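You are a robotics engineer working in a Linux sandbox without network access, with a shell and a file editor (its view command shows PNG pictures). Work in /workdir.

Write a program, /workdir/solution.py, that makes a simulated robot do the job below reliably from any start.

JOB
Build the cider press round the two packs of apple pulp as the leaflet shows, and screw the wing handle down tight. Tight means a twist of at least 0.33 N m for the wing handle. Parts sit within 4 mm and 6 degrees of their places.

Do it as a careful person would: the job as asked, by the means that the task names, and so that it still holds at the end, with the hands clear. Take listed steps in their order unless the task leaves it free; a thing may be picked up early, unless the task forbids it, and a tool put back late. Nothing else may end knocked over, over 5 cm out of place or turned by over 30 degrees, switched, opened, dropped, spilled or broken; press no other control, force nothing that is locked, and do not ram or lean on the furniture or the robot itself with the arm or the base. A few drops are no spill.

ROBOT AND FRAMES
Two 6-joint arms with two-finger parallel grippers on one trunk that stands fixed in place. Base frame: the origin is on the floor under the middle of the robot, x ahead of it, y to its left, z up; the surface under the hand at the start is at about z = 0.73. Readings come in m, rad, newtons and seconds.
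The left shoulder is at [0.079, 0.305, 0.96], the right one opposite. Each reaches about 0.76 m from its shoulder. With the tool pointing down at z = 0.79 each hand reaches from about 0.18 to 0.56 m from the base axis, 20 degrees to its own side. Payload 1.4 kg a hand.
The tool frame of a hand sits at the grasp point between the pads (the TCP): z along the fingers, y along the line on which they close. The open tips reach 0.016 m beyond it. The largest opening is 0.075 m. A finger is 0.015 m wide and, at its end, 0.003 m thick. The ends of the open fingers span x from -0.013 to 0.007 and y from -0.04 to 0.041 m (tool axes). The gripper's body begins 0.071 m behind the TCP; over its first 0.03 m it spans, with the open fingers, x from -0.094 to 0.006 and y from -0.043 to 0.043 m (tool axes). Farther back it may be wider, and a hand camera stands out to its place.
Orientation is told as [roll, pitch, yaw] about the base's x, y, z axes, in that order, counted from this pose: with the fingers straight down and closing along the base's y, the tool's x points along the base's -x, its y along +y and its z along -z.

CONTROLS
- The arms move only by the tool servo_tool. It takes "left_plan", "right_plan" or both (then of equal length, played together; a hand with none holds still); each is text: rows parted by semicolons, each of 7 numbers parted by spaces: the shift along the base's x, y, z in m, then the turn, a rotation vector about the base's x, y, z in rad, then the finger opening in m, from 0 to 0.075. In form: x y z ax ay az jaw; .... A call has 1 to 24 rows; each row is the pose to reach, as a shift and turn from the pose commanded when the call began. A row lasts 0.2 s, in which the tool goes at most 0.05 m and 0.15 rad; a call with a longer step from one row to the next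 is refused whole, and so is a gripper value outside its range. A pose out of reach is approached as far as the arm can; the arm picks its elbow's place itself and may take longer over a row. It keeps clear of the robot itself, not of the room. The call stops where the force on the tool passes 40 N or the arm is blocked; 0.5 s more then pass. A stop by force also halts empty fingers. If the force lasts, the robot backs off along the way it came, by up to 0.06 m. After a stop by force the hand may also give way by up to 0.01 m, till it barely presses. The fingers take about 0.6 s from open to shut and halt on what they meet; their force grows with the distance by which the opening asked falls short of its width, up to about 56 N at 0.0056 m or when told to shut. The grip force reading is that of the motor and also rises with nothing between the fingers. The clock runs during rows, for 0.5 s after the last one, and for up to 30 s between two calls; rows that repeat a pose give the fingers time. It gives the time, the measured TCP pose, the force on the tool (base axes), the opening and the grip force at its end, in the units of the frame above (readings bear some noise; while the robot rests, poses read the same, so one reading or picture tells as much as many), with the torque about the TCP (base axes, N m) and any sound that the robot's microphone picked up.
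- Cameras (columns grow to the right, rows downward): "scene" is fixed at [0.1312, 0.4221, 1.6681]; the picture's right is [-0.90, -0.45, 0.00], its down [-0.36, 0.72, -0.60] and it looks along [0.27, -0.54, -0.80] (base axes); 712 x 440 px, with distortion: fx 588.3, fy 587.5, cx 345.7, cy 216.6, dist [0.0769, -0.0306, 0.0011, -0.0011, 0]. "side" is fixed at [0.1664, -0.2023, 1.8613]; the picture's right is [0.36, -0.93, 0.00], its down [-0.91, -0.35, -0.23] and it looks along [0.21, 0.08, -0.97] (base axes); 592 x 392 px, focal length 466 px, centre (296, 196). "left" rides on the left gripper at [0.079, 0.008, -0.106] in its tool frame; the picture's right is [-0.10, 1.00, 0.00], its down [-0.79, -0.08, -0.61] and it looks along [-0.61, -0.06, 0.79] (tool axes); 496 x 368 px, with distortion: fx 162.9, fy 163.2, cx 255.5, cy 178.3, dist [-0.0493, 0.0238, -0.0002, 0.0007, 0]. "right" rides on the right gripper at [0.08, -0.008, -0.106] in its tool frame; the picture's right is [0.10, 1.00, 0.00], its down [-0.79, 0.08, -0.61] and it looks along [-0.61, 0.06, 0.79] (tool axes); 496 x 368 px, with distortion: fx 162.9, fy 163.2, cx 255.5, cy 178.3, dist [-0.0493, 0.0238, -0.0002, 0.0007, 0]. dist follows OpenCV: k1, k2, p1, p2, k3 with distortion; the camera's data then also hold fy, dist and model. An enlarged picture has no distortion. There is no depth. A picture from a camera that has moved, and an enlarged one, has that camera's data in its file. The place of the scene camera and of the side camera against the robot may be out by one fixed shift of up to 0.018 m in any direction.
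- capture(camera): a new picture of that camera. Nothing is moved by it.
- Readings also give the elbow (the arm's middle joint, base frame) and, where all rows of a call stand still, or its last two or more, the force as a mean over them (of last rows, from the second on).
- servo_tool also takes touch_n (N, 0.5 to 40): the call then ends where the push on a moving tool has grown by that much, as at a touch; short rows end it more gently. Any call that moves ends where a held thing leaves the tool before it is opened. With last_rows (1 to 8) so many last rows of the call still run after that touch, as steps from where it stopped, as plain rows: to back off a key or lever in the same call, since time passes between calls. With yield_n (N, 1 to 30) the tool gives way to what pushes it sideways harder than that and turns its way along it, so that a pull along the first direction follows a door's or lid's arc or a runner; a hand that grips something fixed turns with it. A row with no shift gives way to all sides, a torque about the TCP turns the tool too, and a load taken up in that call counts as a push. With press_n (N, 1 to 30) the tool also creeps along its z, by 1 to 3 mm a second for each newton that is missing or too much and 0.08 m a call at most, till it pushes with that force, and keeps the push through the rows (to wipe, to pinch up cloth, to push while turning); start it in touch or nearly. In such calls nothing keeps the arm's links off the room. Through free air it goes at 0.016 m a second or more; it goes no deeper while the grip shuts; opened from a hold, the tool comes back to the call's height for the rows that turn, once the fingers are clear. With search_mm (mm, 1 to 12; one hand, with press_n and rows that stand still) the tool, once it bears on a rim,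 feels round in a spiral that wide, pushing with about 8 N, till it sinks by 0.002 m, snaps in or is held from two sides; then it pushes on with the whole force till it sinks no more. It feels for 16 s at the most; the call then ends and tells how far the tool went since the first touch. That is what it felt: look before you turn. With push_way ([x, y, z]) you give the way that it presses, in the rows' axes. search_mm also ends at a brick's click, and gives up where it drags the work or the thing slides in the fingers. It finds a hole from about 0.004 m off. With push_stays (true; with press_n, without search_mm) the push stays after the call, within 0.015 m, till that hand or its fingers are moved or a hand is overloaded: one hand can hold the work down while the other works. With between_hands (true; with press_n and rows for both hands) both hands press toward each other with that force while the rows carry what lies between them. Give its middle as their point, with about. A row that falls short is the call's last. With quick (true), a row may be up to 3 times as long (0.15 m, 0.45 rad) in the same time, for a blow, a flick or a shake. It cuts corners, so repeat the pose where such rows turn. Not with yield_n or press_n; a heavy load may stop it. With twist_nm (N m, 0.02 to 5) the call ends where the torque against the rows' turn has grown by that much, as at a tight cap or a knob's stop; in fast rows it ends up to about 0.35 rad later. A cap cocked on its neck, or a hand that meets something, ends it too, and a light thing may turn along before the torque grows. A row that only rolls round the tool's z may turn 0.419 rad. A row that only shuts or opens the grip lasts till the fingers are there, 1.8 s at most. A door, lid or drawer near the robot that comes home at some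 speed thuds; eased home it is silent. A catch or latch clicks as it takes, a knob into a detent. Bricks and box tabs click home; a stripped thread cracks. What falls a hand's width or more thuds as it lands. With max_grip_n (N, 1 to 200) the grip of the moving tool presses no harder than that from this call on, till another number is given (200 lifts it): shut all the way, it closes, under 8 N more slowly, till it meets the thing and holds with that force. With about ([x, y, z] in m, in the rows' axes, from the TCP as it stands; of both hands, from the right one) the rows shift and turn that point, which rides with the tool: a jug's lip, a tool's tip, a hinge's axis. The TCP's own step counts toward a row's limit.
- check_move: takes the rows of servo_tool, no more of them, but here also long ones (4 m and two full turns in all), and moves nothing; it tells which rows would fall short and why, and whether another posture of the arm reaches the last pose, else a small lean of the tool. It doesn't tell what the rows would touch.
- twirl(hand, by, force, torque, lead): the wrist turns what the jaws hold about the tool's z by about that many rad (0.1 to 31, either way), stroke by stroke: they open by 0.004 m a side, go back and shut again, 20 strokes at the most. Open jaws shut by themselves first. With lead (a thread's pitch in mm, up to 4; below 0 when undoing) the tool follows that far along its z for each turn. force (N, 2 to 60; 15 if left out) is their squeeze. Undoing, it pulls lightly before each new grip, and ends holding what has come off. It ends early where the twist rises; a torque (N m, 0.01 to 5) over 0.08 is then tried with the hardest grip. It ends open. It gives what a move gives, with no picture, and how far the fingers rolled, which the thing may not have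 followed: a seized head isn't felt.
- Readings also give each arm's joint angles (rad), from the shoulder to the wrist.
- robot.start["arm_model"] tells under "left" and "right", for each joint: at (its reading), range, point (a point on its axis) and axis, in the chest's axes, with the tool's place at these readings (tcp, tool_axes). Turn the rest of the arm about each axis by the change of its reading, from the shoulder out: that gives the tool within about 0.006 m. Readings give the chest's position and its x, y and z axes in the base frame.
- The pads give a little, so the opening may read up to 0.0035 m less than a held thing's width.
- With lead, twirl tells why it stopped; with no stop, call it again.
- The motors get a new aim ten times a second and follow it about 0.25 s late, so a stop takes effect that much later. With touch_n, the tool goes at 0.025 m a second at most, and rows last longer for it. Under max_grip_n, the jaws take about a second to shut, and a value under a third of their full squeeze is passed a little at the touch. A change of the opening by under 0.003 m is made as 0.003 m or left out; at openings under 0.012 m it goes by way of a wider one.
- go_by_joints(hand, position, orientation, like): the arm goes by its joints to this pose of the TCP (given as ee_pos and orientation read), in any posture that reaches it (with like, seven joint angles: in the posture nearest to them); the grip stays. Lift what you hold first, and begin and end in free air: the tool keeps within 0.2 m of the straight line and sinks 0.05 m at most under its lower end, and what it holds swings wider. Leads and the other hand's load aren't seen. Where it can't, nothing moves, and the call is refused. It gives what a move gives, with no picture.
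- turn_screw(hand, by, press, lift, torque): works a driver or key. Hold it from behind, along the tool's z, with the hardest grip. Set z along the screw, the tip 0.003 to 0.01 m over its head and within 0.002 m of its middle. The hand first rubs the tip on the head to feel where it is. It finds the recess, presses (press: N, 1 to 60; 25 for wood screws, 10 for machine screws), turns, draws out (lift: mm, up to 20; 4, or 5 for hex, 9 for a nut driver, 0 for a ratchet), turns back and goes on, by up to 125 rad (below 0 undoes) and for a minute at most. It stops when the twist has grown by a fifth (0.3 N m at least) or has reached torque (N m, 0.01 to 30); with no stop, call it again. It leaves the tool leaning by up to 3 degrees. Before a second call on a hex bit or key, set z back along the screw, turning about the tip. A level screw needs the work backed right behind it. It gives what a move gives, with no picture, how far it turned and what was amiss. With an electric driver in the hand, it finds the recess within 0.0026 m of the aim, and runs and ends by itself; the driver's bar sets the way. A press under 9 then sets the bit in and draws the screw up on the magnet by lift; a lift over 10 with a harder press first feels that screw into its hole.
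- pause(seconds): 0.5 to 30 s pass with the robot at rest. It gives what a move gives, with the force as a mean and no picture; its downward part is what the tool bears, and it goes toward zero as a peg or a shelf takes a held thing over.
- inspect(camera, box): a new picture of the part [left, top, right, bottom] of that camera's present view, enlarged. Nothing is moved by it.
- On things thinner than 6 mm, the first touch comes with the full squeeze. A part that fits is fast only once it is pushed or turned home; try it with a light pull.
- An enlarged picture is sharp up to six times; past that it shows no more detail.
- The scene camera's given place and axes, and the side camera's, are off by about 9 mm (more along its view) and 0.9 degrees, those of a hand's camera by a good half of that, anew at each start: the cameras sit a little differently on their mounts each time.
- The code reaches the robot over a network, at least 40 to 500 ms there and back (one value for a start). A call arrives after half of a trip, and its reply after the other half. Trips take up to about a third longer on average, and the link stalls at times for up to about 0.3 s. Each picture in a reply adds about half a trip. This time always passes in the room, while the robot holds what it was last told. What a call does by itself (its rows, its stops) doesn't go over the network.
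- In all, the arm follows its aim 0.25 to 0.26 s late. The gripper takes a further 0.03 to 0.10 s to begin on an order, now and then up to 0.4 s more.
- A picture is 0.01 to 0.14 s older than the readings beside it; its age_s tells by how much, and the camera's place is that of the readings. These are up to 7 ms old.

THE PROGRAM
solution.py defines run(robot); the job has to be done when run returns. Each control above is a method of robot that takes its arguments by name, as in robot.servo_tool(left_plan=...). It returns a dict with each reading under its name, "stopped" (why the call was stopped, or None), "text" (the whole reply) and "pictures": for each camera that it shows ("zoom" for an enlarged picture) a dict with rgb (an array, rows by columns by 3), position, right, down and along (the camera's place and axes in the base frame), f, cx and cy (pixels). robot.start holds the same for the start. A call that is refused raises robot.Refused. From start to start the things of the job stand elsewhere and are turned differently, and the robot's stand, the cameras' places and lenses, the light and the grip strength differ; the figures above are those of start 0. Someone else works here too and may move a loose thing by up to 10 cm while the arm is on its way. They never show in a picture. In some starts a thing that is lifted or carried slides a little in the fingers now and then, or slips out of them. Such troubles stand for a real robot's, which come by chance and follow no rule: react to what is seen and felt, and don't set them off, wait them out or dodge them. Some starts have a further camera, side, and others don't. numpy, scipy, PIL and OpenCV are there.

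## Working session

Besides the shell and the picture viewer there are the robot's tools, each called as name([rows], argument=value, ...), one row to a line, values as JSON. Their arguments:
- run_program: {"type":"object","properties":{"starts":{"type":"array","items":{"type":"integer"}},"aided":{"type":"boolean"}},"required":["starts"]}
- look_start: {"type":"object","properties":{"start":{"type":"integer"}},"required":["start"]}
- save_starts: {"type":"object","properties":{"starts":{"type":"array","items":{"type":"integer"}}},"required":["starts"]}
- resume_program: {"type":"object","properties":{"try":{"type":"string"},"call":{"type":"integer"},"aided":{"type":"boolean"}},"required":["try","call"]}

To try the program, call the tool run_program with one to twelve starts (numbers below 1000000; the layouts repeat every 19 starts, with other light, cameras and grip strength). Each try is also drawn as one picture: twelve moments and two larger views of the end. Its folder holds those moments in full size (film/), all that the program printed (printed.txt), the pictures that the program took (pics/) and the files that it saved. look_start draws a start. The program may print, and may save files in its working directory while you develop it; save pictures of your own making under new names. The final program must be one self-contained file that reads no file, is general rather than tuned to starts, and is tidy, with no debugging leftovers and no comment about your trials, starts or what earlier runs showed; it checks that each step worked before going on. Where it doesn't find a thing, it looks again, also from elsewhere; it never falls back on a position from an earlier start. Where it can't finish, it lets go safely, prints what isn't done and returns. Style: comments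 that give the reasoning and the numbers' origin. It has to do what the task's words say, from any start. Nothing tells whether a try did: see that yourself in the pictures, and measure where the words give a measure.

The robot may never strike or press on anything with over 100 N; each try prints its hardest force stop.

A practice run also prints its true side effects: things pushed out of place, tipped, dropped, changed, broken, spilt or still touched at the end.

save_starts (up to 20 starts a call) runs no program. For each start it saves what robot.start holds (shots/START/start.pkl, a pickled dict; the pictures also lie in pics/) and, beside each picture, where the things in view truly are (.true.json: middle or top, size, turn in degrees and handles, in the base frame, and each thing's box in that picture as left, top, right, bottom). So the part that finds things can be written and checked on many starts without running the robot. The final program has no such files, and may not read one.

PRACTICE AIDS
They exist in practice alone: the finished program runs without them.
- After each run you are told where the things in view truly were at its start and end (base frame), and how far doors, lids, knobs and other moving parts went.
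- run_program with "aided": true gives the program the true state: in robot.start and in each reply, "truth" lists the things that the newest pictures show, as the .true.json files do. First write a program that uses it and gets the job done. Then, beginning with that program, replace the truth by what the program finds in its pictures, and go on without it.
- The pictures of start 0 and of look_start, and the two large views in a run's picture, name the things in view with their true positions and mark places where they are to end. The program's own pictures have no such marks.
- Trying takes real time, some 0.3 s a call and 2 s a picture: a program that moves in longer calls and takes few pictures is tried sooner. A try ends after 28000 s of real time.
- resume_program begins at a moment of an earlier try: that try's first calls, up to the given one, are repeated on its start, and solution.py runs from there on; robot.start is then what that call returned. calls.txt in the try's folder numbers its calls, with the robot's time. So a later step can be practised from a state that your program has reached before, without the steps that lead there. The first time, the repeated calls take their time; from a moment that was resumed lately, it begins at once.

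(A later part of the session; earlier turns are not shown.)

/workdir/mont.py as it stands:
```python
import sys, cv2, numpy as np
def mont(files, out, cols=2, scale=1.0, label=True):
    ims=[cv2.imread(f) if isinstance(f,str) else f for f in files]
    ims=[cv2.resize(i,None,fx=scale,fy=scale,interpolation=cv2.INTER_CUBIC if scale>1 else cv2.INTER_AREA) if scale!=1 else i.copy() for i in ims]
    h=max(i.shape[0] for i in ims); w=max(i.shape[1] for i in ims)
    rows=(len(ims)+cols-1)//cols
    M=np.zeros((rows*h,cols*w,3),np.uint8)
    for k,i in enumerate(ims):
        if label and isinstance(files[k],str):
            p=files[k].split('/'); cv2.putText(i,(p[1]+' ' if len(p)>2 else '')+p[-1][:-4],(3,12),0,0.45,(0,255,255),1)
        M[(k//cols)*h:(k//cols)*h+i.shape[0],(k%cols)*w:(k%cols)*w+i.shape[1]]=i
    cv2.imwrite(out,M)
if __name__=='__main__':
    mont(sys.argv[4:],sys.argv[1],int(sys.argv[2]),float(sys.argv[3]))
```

View /tmp/a.png

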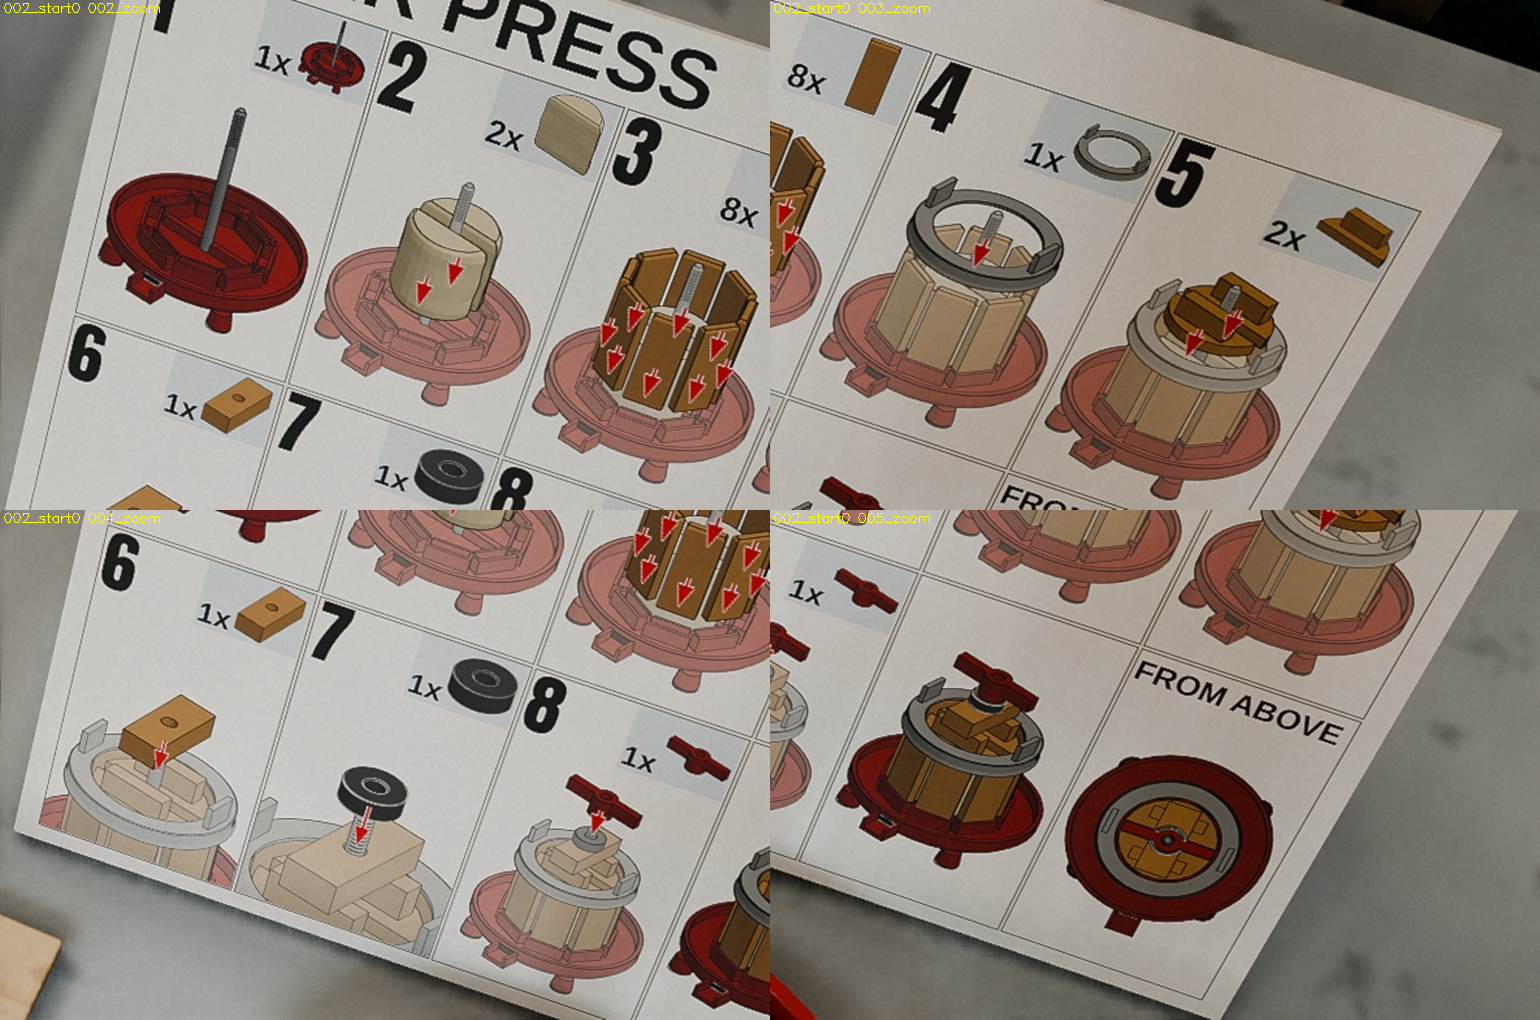

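View /tmp/b.png

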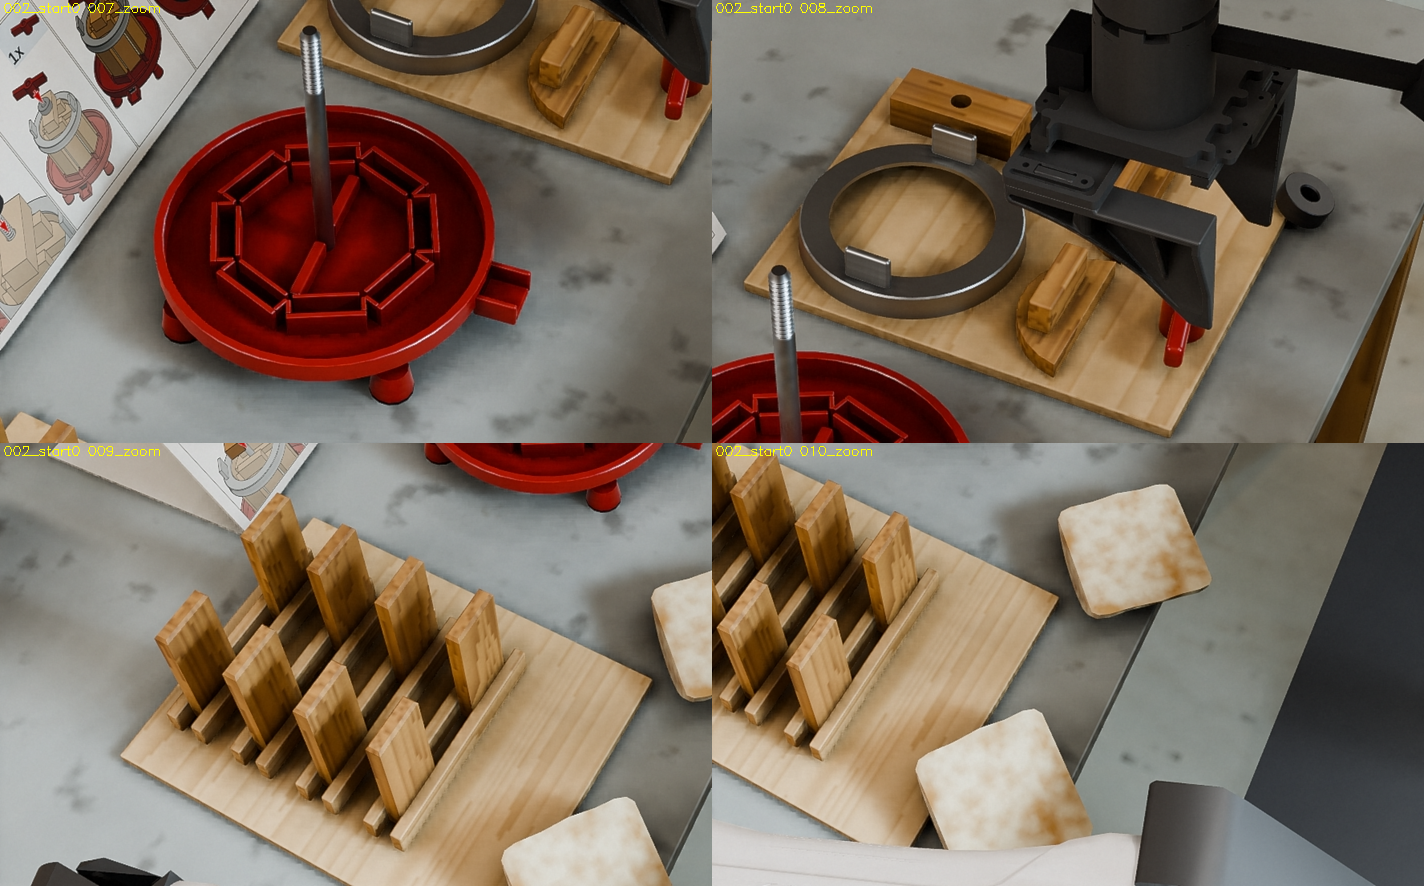

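View /tmp/c.png

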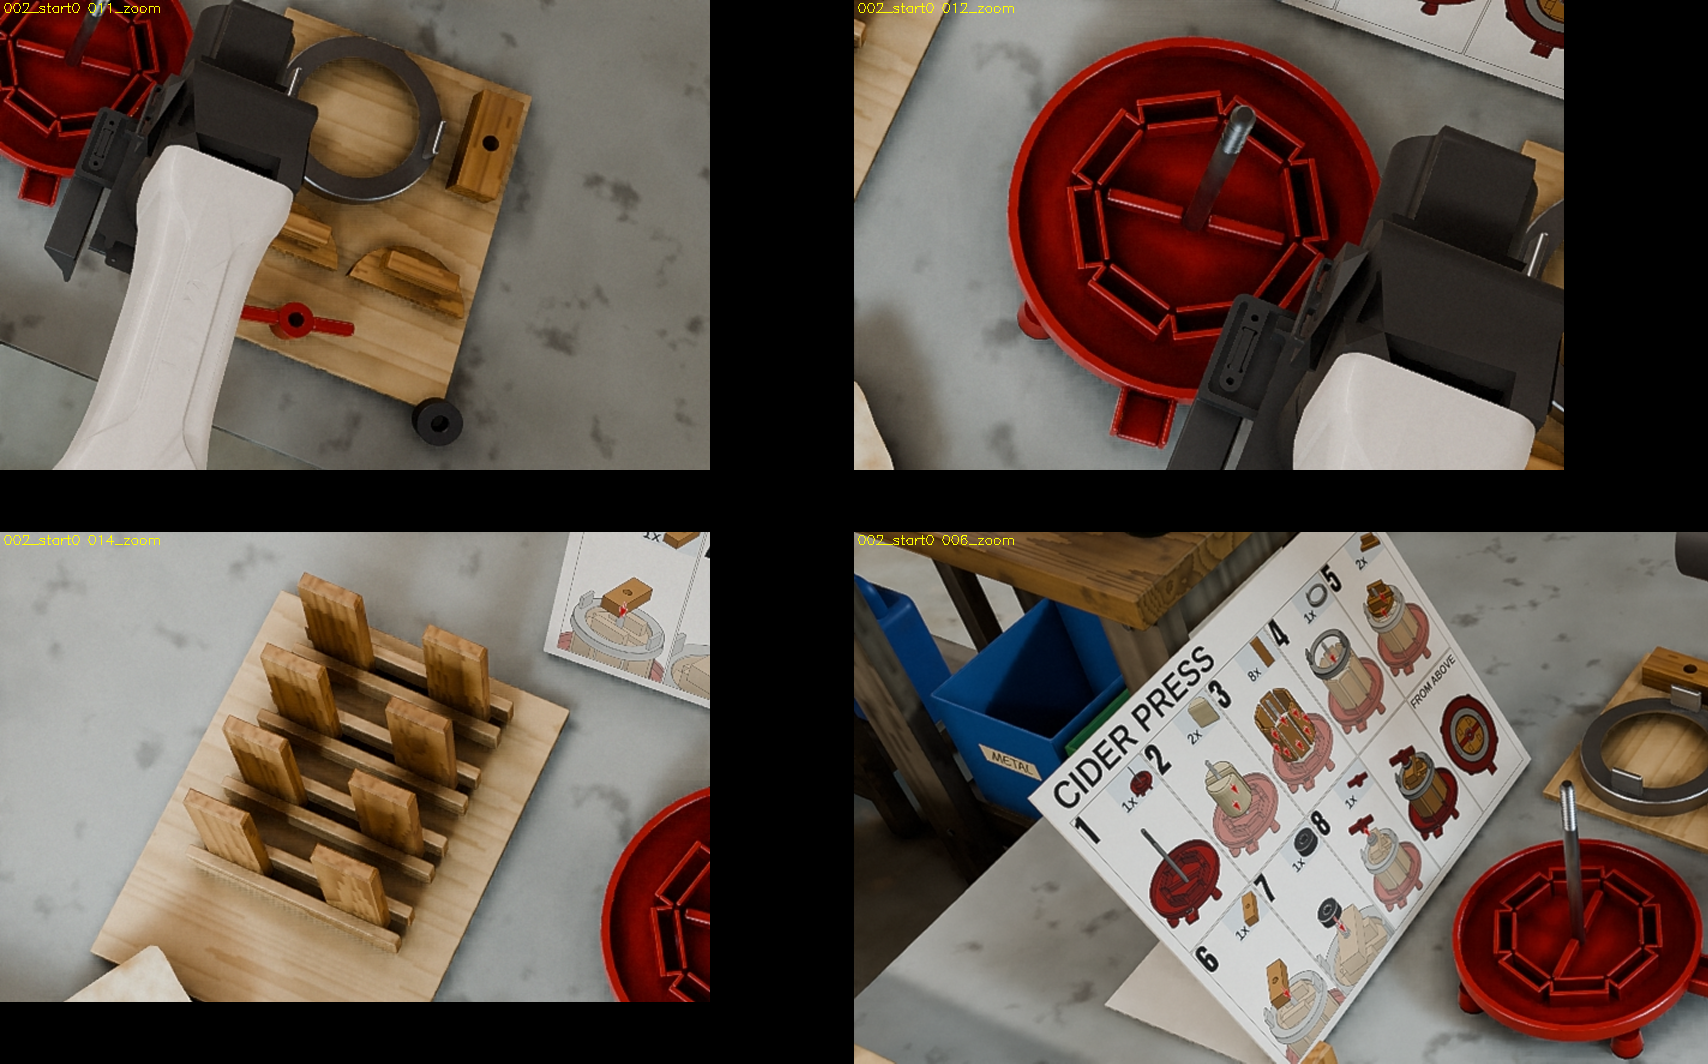

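```bash
cd /workdir; cat > tr.py <<'EOF'
import json,glob,sys,pickle
for s in range(19):
    d={}
    for f in glob.glob(f'shots/{s}/pics/*.true.json'):
        j=json.load(open(f))
        if s==0 and 'scene' in f: print(str(j)[:600])
        items=j if isinstance(j,list) else j.get('things',j)
        for t in items:
            d[(t['name'],tuple(t['centre']))]=t
    st=pickle.load(open(f'shots/{s}/start.pkl','rb'))
    print('==',s,list(st['pictures']),st['left_ee_pos'],st['right_ee_pos'],st['chest position'])
    ns=0
    for k,t in sorted(d.items()):
        if 'stave' in k[0]:
            ns+=1
            if ns not in(1,8) and t['tilt']==0: continue
        print('  ',t['name'][:10],t['centre'],t['yaw'],t['tilt'],t['foot_top_z'], t['size'] if s<2 else '',end=';')
    print(ns)
EOF
python3 tr.py
```

```text
{'time_s': 0.0, 'things': [{'name': 'press pan', 'centre': [0.519, -0.228, 0.838], 'size': [0.214, 0.239, 0.216], 'yaw': -84.0, 'tilt': 0, 'foot_top_z': [0.73, 0.945], 'box': [256, 108, 376, 228]}, {'name': 'oak stave', 'centre': [0.621, 0.115, 0.796], 'size': [0.042, 0.011, 0.115], 'yaw': -93.0, 'tilt': 0, 'foot_top_z': [0.739, 0.854], 'box': [147, 260, 182, 312]}, {'name': 'oak stave', 'centre': [0.616, 0.026, 0.796], 'size': [0.042, 0.011, 0.115], 'yaw': -93.0, 'tilt': 0, 'foot_top_z': [0.739, 0.854], 'box': [183, 220, 213, 272]}, {'name': 'oak stave', 'centre': [0.566, 0.118, 0.796], 'size
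== 0 ['scene', 'right', 'left', 'side'] [0.3066, 0.3786, 0.9714] [0.3199, -0.3092, 0.9731] [0.0, -0.0001, 0.96]
   basket hoo [0.576, -0.478, 0.759] -90.0 0 [0.739, 0.78] [0.153, 0.153, 0.041];   bridge blo [0.593, -0.591, 0.751] -90.0 0 [0.739, 0.763] [0.036, 0.092, 0.024];   half round [0.462, -0.564, 0.757] -90.0 0 [0.739, 0.776] [0.102, 0.044, 0.037];   half round [0.463, -0.452, 0.757] -90.0 0 [0.739, 0.776] [0.102, 0.044, 0.037];   oak stave [0.451, 0.034, 0.796] -93.0 0 [0.739, 0.854] [0.042, 0.011, 0.115];   oak stave [0.621, 0.115, 0.796] -93.0 0 [0.739, 0.854] [0.042, 0.011, 0.115];   pack of ap [0.309, -0.078, 0.75] 132.0 90 [0.73, 0.77] [0.095, 0.04, 0.094];   pack of ap [0.314, 0.134, 0.751] 141.0 90 [0.719, 0.782] [0.095, 0.04, 0.094];   press pan [0.519, -0.228, 0.838] -84.0 0 [0.73, 0.945] [0.214, 0.239, 0.216];   thrust col [0.351, -0.62, 0.743] -43.0 21 [0.727, 0.759] [0.038, 0.038, 0.014];8
== 1 ['scene', 'right', 'left', 'side'] [0.2507, 0.4817, 0.9723] [0.3211, -0.0919, 0.9724] [-0.0001, -0.0, 0.96]
   basket hoo [0.513, -0.275, 0.759] -87.0 0 [0.739, 0.78] [0.153, 0.153, 0.041];   bridge blo [0.537, -0.387, 0.751] -87.0 0 [0.739, 0.763] [0.036, 0.092, 0.024];   half round [0.398, -0.256, 0.757] -87.0 0 [0.739, 0.776] [0.102, 0.044, 0.037];   half round [0.405, -0.368, 0.757] -87.0 0 [0.739, 0.776] [0.102, 0.044, 0.037];   oak stave [0.399, 0.239, 0.796] -91.0 0 [0.739, 0.854] [0.042, 0.011, 0.115];   oak stave [0.565, 0.328, 0.796] -91.0 0 [0.739, 0.854] [0.042, 0.011, 0.115];   pack of ap [0.324, 0.204, 0.786] 127.0 0 [0.739, 0.833] [0.095, 0.04, 0.094];   pack of ap [0.327, 0.394, 0.786] 158.0 0 [0.739, 0.833] [0.095, 0.04, 0.094];   press pan [0.422, -0.007, 0.838] -80.0 0 [0.73, 0.945] [0.214, 0.239, 0.216];   thrust col [0.297, -0.377, 0.745] -26.0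 28 [0.727, 0.763] [0.038, 0.038, 0.014];8
== 2 ['scene', 'right', 'left', 'side'] [0.2828, 0.4305, 0.971] [0.3216, -0.2288, 0.9728] [-0.0001, -0.0001, 0.9599]
   basket hoo [0.568, -0.372, 0.759] -93.0 0 [0.739, 0.78] ;   bridge blo [0.579, -0.486, 0.751] -93.0 0 [0.739, 0.763] ;   half round [0.45, -0.451, 0.757] -93.0 0 [0.739, 0.776] ;   half round [0.456, -0.339, 0.757] -93.0 0 [0.739, 0.776] ;   oak stave [0.453, 0.241, 0.796] -86.0 0 [0.739, 0.854] ;   oak stave [0.624, 0.164, 0.796] -86.0 0 [0.739, 0.854] ;   pack of ap [0.403, 0.276, 0.786] 105.0 0 [0.739, 0.833] ;   pack of ap [0.406, 0.107, 0.786] -60.0 0 [0.739, 0.833] ;   press pan [0.496, -0.132, 0.838] -95.0 0 [0.73, 0.945] ;   thrust col [0.377, -0.466, 0.746] -93.0 0 [0.739, 0.753] ;8
== 3 ['scene', 'right', 'left', 'side'] [0.2304, 0.498, 0.9712] [0.2648, -0.0649, 0.9725] [-0.0002, -0.0, 0.96]
   basket hoo [0.536, -0.205, 0.759] 2.0 0 [0.739, 0.78] ;   bridge blo [0.535, -0.333, 0.751] -90.0 0 [0.739, 0.763] ;   half round [0.404, -0.194, 0.757] -90.0 0 [0.739, 0.776] ;   half round [0.408, -0.366, 0.757] -114.0 0 [0.739, 0.776] ;   oak stave [0.396, 0.301, 0.796] -91.0 0 [0.739, 0.854] ;   oak stave [0.563, 0.388, 0.796] -91.0 0 [0.739, 0.854] ;   pack of ap [0.308, 0.303, 0.786] 163.0 0 [0.739, 0.833] ;   pack of ap [0.331, 0.447, 0.786] -71.0 0 [0.739, 0.833] ;   press pan [0.466, 0.043, 0.838] -83.0 0 [0.73, 0.945] ;   thrust col [0.288, -0.327, 0.743] 80.0 18 [0.729, 0.756] ;8
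== 4 ['scene', 'right', 'left', 'side'] [0.2383, 0.4946, 0.9724] [0.313, -0.1154, 0.9731] [0.0001, -0.0001, 0.96]
   basket hoo [0.563, -0.223, 0.759] -90.0 0 [0.739, 0.78] ;   bridge blo [0.58, -0.336, 0.751] -90.0 0 [0.739, 0.763] ;   half round [0.449, -0.309, 0.757] -90.0 0 [0.739, 0.776] ;   half round [0.45, -0.197, 0.757] -90.0 0 [0.739, 0.776] ;   oak stave [0.456, 0.376, 0.796] -87.0 0 [0.739, 0.854] ;   oak stave [0.625, 0.293, 0.796] -87.0 0 [0.739, 0.854] ;   pack of ap [0.297, 0.293, 0.75] -117.0 90 [0.73, 0.77] ;   pack of ap [0.38, 0.398, 0.786] -140.0 0 [0.739, 0.833] ;   press pan [0.524, 0.025, 0.838] -83.0 0 [0.73, 0.945] ;   thrust col [0.34, -0.343, 0.745] -164.0 28 [0.728, 0.762] ;8
== 5 ['scene', 'right', 'left', 'side'] [0.25, 0.4758, 0.999] [0.2635, -0.0843, 1.0265] [0.0001, -0.0, 0.9601]
   basket hoo [0.556, -0.267, 0.759] -90.0 0 [0.739, 0.78] ;   bridge blo [0.573, -0.38, 0.751] -90.0 0 [0.739, 0.763] ;   half round [0.442, -0.353, 0.757] -90.0 0 [0.739, 0.776] ;   half round [0.442, -0.241, 0.757] -90.0 0 [0.739, 0.776] ;   oak stave [0.445, 0.257, 0.796] -95.0 0 [0.739, 0.854] ;   oak stave [0.617, 0.333, 0.796] -95.0 0 [0.739, 0.854] ;   pack of ap [0.363, 0.231, 0.786] 140.0 0 [0.739, 0.833] ;   pack of ap [0.386, 0.372, 0.786] -4.0 0 [0.739, 0.833] ;   press pan [0.461, -0.006, 0.838] -102.0 0 [0.73, 0.945] ;   thrust col [0.371, -0.371, 0.746] -90.0 0 [0.739, 0.753] ;8
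== 6 ['scene', 'right', 'left', 'side'] [0.1683, 0.5429, 0.9725] [0.2717, 0.0264, 0.9716] [-0.0001, -0.0, 0.96]
   basket hoo [0.563, -0.077, 0.759] -90.0 0 [0.739, 0.78] ;   bridge blo [0.58, -0.19, 0.751] -90.0 0 [0.739, 0.763] ;   half round [0.449, -0.163, 0.757] -90.0 0 [0.739, 0.776] ;   half round [0.449, -0.051, 0.757] -90.0 0 [0.739, 0.776] ;   oak stave [0.447, 0.53, 0.796] -88.0 0 [0.739, 0.854] ;   oak stave [0.615, 0.446, 0.796] -88.0 0 [0.739, 0.854] ;   pack of ap [0.369, 0.384, 0.786] -123.0 0 [0.739, 0.833] ;   pack of ap [0.385, 0.539, 0.786] -88.0 0 [0.739, 0.833] ;   press pan [0.535, 0.204, 0.838] -91.0 0 [0.73, 0.945] ;   thrust col [0.353, -0.116, 0.746] -153.0 0 [0.739, 0.753] ;8
== 7 ['scene', 'right', 'left', 'side'] [0.1835, 0.5292, 0.973] [0.2712, -0.0054, 0.9721] [-0.0, -0.0001, 0.96]
   basket hoo [0.522, -0.087, 0.759] -85.0 0 [0.739, 0.78] ;   bridge blo [0.549, -0.198, 0.751] -85.0 0 [0.739, 0.763] ;   half round [0.406, -0.072, 0.757] -85.0 0 [0.739, 0.776] ;   half round [0.416, -0.183, 0.757] -85.0 0 [0.739, 0.776] ;   oak stave [0.407, 0.384, 0.796] -93.0 0 [0.739, 0.854] ;   oak stave [0.577, 0.465, 0.796] -93.0 0 [0.739, 0.854] ;   pack of ap [0.269, 0.338, 0.751] 152.0 90 [0.722, 0.779] ;   pack of ap [0.352, 0.488, 0.786] -93.0 0 [0.739, 0.833] ;   press pan [0.461, 0.147, 0.838] -83.0 0 [0.73, 0.945] ;   thrust col [0.349, -0.184, 0.746] -47.0 0 [0.739, 0.753] ;8
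== 8 ['scene', 'right', 'left', 'side'] [0.3092, 0.3773, 0.9715] [0.294, -0.2972, 0.9731] [0.0001, -0.0, 0.96]
   basket hoo [0.558, -0.444, 0.759] -81.0 0 [0.739, 0.78] ;   bridge blo [0.592, -0.552, 0.751] -81.0 0 [0.739, 0.763] ;   half round [0.441, -0.436, 0.757] -81.0 0 [0.739, 0.776] ;   half round [0.459, -0.546, 0.757] -81.0 0 [0.739, 0.776] ;   oak stave [0.446, 0.032, 0.796] -91.0 0 [0.739, 0.854] ;   oak stave [0.613, 0.119, 0.796] -91.0 0 [0.739, 0.854] ;   pack of ap [0.377, 0.069, 0.786] 108.0 0 [0.739, 0.833] ;   pack of ap [0.385, -0.037, 0.786] -173.0 0 [0.739, 0.833] ;   press pan [0.503, -0.207, 0.838] -82.0 0 [0.73, 0.945] ;   thrust col [0.385, -0.602, 0.746] 65.0 0 [0.739, 0.753] ;8
== 9 ['scene', 'right', 'left', 'side'] [0.2096, 0.5171, 0.9732] [0.2719, -0.0247, 0.9716] [-0.0001, 0.0001, 0.9599]
   basket hoo [0.565, -0.152, 0.759] -89.0 0 [0.739, 0.78] ;   bridge blo [0.584, -0.265, 0.751] -89.0 0 [0.739, 0.763] ;   half round [0.413, -0.287, 0.757] -97.0 0 [0.739, 0.776] ;   half round [0.451, -0.128, 0.757] -89.0 0 [0.739, 0.776] ;   oak stave [0.449, 0.43, 0.796] -87.0 0 [0.739, 0.854] ;   oak stave [0.618, 0.348, 0.796] -87.0 0 [0.739, 0.854] ;   pack of ap [0.351, 0.485, 0.786] -126.0 0 [0.739, 0.833] ;   pack of ap [0.393, 0.326, 0.786] -87.0 0 [0.739, 0.833] ;   press pan [0.506, 0.109, 0.838] -93.0 0 [0.73, 0.945] ;   thrust col [0.339, -0.273, 0.743] -9.0 20 [0.729, 0.757] ;8
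== 10 ['scene', 'right', 'left', 'side'] [0.3058, 0.38, 0.9699] [0.2813, -0.2786, 1.0213] [-0.0002, -0.0001, 0.9597]
   basket hoo [0.55, -0.466, 0.759] -88.0 0 [0.739, 0.78] ;   bridge blo [0.571, -0.578, 0.751] -88.0 0 [0.739, 0.763] ;   half round [0.425, -0.597, 0.757] -91.0 0 [0.739, 0.776] ;   half round [0.435, -0.444, 0.757] -88.0 0 [0.739, 0.776] ;   oak stave [0.459, 0.148, 0.796] -89.0 0 [0.739, 0.854] ;   oak stave [0.625, 0.059, 0.796] -89.0 0 [0.739, 0.854] ;   pack of ap [0.386, 0.176, 0.786] 121.0 0 [0.739, 0.833] ;   pack of ap [0.392, -0.022, 0.785] 57.0 12 [0.729, 0.842] ;   press pan [0.534, -0.251, 0.838] -89.0 0 [0.73, 0.945] ;   thrust col [0.341, -0.579, 0.746] 110.0 0 [0.739, 0.753] ;8
== 11 ['scene', 'right', 'left', 'side'] [0.2541, 0.4724, 1.0137] [0.268, -0.4508, 0.9932] [-0.0001, 0.0001, 0.9601]
   basket hoo [0.575, -0.252, 0.759] -91.0 0 [0.739, 0.78] ;   bridge blo [0.59, -0.365, 0.751] -91.0 0 [0.739, 0.763] ;   half round [0.46, -0.337, 0.757] -91.0 0 [0.739, 0.776] ;   half round [0.461, -0.225, 0.757] -91.0 0 [0.739, 0.776] ;   oak stave [0.458, 0.338, 0.796] -88.0 0 [0.739, 0.854] ;   oak stave [0.627, 0.255, 0.796] -88.0 0 [0.739, 0.854] ;   pack of ap [0.367, 0.344, 0.786] 176.0 0 [0.739, 0.833] ;   pack of ap [0.38, 0.192, 0.786] -15.0 0 [0.739, 0.833] ;   press pan [0.532, -0.026, 0.838] -82.0 0 [0.73, 0.945] ;   thrust col [0.397, -0.401, 0.744] -81.0 24 [0.729, 0.759] ;8
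== 12 ['scene', 'right', 'left', 'side'] [0.1771, 0.5357, 0.9739] [0.2716, -0.0122, 0.9726] [0.0, 0.0, 0.96]
   basket hoo [0.514, -0.111, 0.759] -91.0 0 [0.739, 0.78] ;   bridge blo [0.529, -0.225, 0.751] -91.0 0 [0.739, 0.763] ;   half round [0.399, -0.195, 0.757] -91.0 0 [0.739, 0.776] ;   half round [0.401, -0.083, 0.757] -91.0 0 [0.739, 0.776] ;   oak stave [0.396, 0.386, 0.796] -91.0 0 [0.739, 0.854] ;   oak stave [0.563, 0.474, 0.796] -91.0 0 [0.739, 0.854] ;   pack of ap [0.305, 0.322, 0.786] 134.0 0 [0.739, 0.833] ;   pack of ap [0.321, 0.492, 0.786] 88.0 0 [0.739, 0.833] ;   press pan [0.443, 0.144, 0.838] -90.0 0 [0.73, 0.945] ;   thrust col [0.318, -0.128, 0.746] 92.0 0 [0.739, 0.753] ;8
== 13 ['scene', 'right', 'left', 'side'] [0.1708, 0.5382, 0.9731] [0.314, -0.3608, 0.9705] [-0.0, 0.0001, 0.9599]
   basket hoo [0.582, -0.058, 0.759] -89.0 0 [0.739, 0.78] ;   bridge blo [0.6, -0.171, 0.751] -89.0 0 [0.739, 0.763] ;   half round [0.442, -0.201, 0.757] 162.0 0 [0.739, 0.776] ;   half round [0.468, -0.033, 0.757] -89.0 0 [0.739, 0.776] ;   oak stave [0.465, 0.537, 0.796] -89.0 0 [0.739, 0.854] ;   oak stave [0.631, 0.45, 0.796] -89.0 0 [0.739, 0.854] ;   pack of ap [0.392, 0.55, 0.786] 93.0 0 [0.739, 0.833] ;   pack of ap [0.406, 0.435, 0.786] -89.0 0 [0.739, 0.833] ;   press pan [0.502, 0.196, 0.838] -92.0 0 [0.73, 0.945] ;   thrust col [0.388, -0.113, 0.746] -164.0 0 [0.739, 0.753] ;8
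== 14 ['scene', 'right', 'left', 'side'] [0.2475, 0.4796, 0.9704] [0.2639, -0.0649, 0.9723] [0.0002, -0.0001, 0.9599]
   basket hoo [0.551, -0.256, 0.759] -89.0 0 [0.739, 0.78] ;   bridge blo [0.57, -0.369, 0.751] -89.0 0 [0.739, 0.763] ;   half round [0.436, -0.233, 0.757] -89.0 0 [0.739, 0.776] ;   half round [0.439, -0.345, 0.757] -89.0 0 [0.739, 0.776] ;   oak stave [0.45, 0.235, 0.796] -90.0 0 [0.739, 0.854] ;   oak stave [0.615, 0.325, 0.796] -90.0 0 [0.739, 0.854] ;   pack of ap [0.359, 0.22, 0.786] -146.0 0 [0.739, 0.833] ;   pack of ap [0.368, 0.392, 0.786] -51.0 0 [0.739, 0.833] ;   press pan [0.474, 0.018, 0.838] -86.0 0 [0.73, 0.945] ;   thrust col [0.343, -0.376, 0.746] -117.0 0 [0.739, 0.753] ;8
== 15 ['scene', 'right', 'left', 'side'] [0.2721, 0.3622, 1.0243] [0.2724, 0.0125, 0.9725] [0.0001, 0.0, 0.9601]
   basket hoo [0.471, -0.113, 0.759] -89.0 0 [0.739, 0.78] ;   bridge blo [0.49, -0.226, 0.751] -89.0 0 [0.739, 0.763] ;   half round [0.356, -0.09, 0.757] -89.0 0 [0.739, 0.776] ;   half round [0.359, -0.202, 0.757] -89.0 0 [0.739, 0.776] ;   oak stave [0.35, 0.385, 0.796] -90.0 0 [0.739, 0.854] ;   oak stave [0.515, 0.475, 0.796] -90.0 0 [0.739, 0.854] ;   pack of ap [0.253, 0.424, 0.786] 137.0 0 [0.739, 0.833] ;   pack of ap [0.289, 0.541, 0.786] 72.0 0 [0.739, 0.833] ;   press pan [0.427, 0.149, 0.838] -89.0 0 [0.73, 0.945] ;   thrust col [0.288, -0.222, 0.746] -89.0 0 [0.739, 0.753] ;8
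== 16 ['scene', 'right', 'left', 'side'] [0.1647, 0.5373, 0.9729] [0.313, -0.3532, 0.9686] [-0.0001, 0.0001, 0.96]
   basket hoo [0.52, -0.063, 0.759] -86.0 0 [0.739, 0.78] ;   bridge blo [0.545, -0.174, 0.751] -86.0 0 [0.739, 0.763] ;   half round [0.405, -0.045, 0.757] -86.0 0 [0.739, 0.776] ;   half round [0.413, -0.157, 0.757] -86.0 0 [0.739, 0.776] ;   oak stave [0.396, 0.521, 0.796] -86.0 0 [0.739, 0.854] ;   oak stave [0.567, 0.442, 0.796] -86.0 0 [0.739, 0.854] ;   pack of ap [0.306, 0.553, 0.786] 172.0 0 [0.739, 0.833] ;   pack of ap [0.31, 0.398, 0.786] 114.0 0 [0.739, 0.833] ;   press pan [0.48, 0.177, 0.838] -93.0 0 [0.73, 0.945] ;   thrust col [0.343, -0.181, 0.746] -86.0 0 [0.739, 0.753] ;8
== 17 ['scene', 'right', 'left', 'side'] [0.2696, 0.4519, 0.9703] [0.3408, -0.1998, 0.9726] [-0.0, -0.0, 0.9601]
   basket hoo [0.526, -0.302, 0.759] 87.0 0 [0.739, 0.78] ;   bridge blo [0.531, -0.434, 0.751] -87.0 0 [0.739, 0.763] ;   half round [0.394, -0.301, 0.757] -87.0 0 [0.739, 0.776] ;   half round [0.399, -0.413, 0.757] -87.0 0 [0.739, 0.776] ;   oak stave [0.398, 0.284, 0.796] -87.0 0 [0.739, 0.854] ;   oak stave [0.567, 0.203, 0.796] -87.0 0 [0.739, 0.854] ;   pack of ap [0.302, 0.324, 0.786] -44.0 0 [0.739, 0.833] ;   pack of ap [0.342, 0.18, 0.786] -87.0 0 [0.739, 0.833] ;   press pan [0.453, -0.068, 0.838] -80.0 0 [0.73, 0.945] ;   thrust col [0.305, -0.424, 0.746] 126.0 0 [0.739, 0.753] ;8
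== 18 ['scene', 'right', 'left', 'side'] [0.2085, 0.5149, 0.9726] [0.2733, -0.0091, 0.9721] [0.0001, -0.0, 0.96]
   basket hoo [0.583, -0.157, 0.759] 2.0 0 [0.739, 0.78] ;   bridge blo [0.589, -0.285, 0.751] -90.0 0 [0.739, 0.763] ;   half round [0.371, -0.169, 0.757] -12.0 0 [0.739, 0.776] ;   half round [0.459, -0.146, 0.757] -90.0 0 [0.739, 0.776] ;   oak stave [0.442, 0.426, 0.796] -85.0 0 [0.739, 0.854] ;   oak stave [0.614, 0.351, 0.796] -85.0 0 [0.739, 0.854] ;   pack of ap [0.37, 0.305, 0.786] 45.0 0 [0.739, 0.833] ;   pack of ap [0.39, 0.553, 0.75] 177.0 90 [0.73, 0.77] ;   press pan [0.529, 0.067, 0.838] -89.0 0 [0.73, 0.945] ;   thrust col [0.455, -0.257, 0.746] 68.0 0 [0.739, 0.753] ;8
```

```bash
cd /workdir; python3 mont.py /tmp/a.png 4 0.8 $(for s in 1 2 3 4 5 6 7 8 9 10 11 12 13 15 17 18; do echo shots/$s/pics/000_side.png; done); python3 mont.py /tmp/b.png 4 0.66 $(for s in 1 2 3 4 5 6 7 8 9 10 11 12 13 15 17 18; do echo shots/$s/pics/000_scene.png; done)
```

```text
(no output)
```

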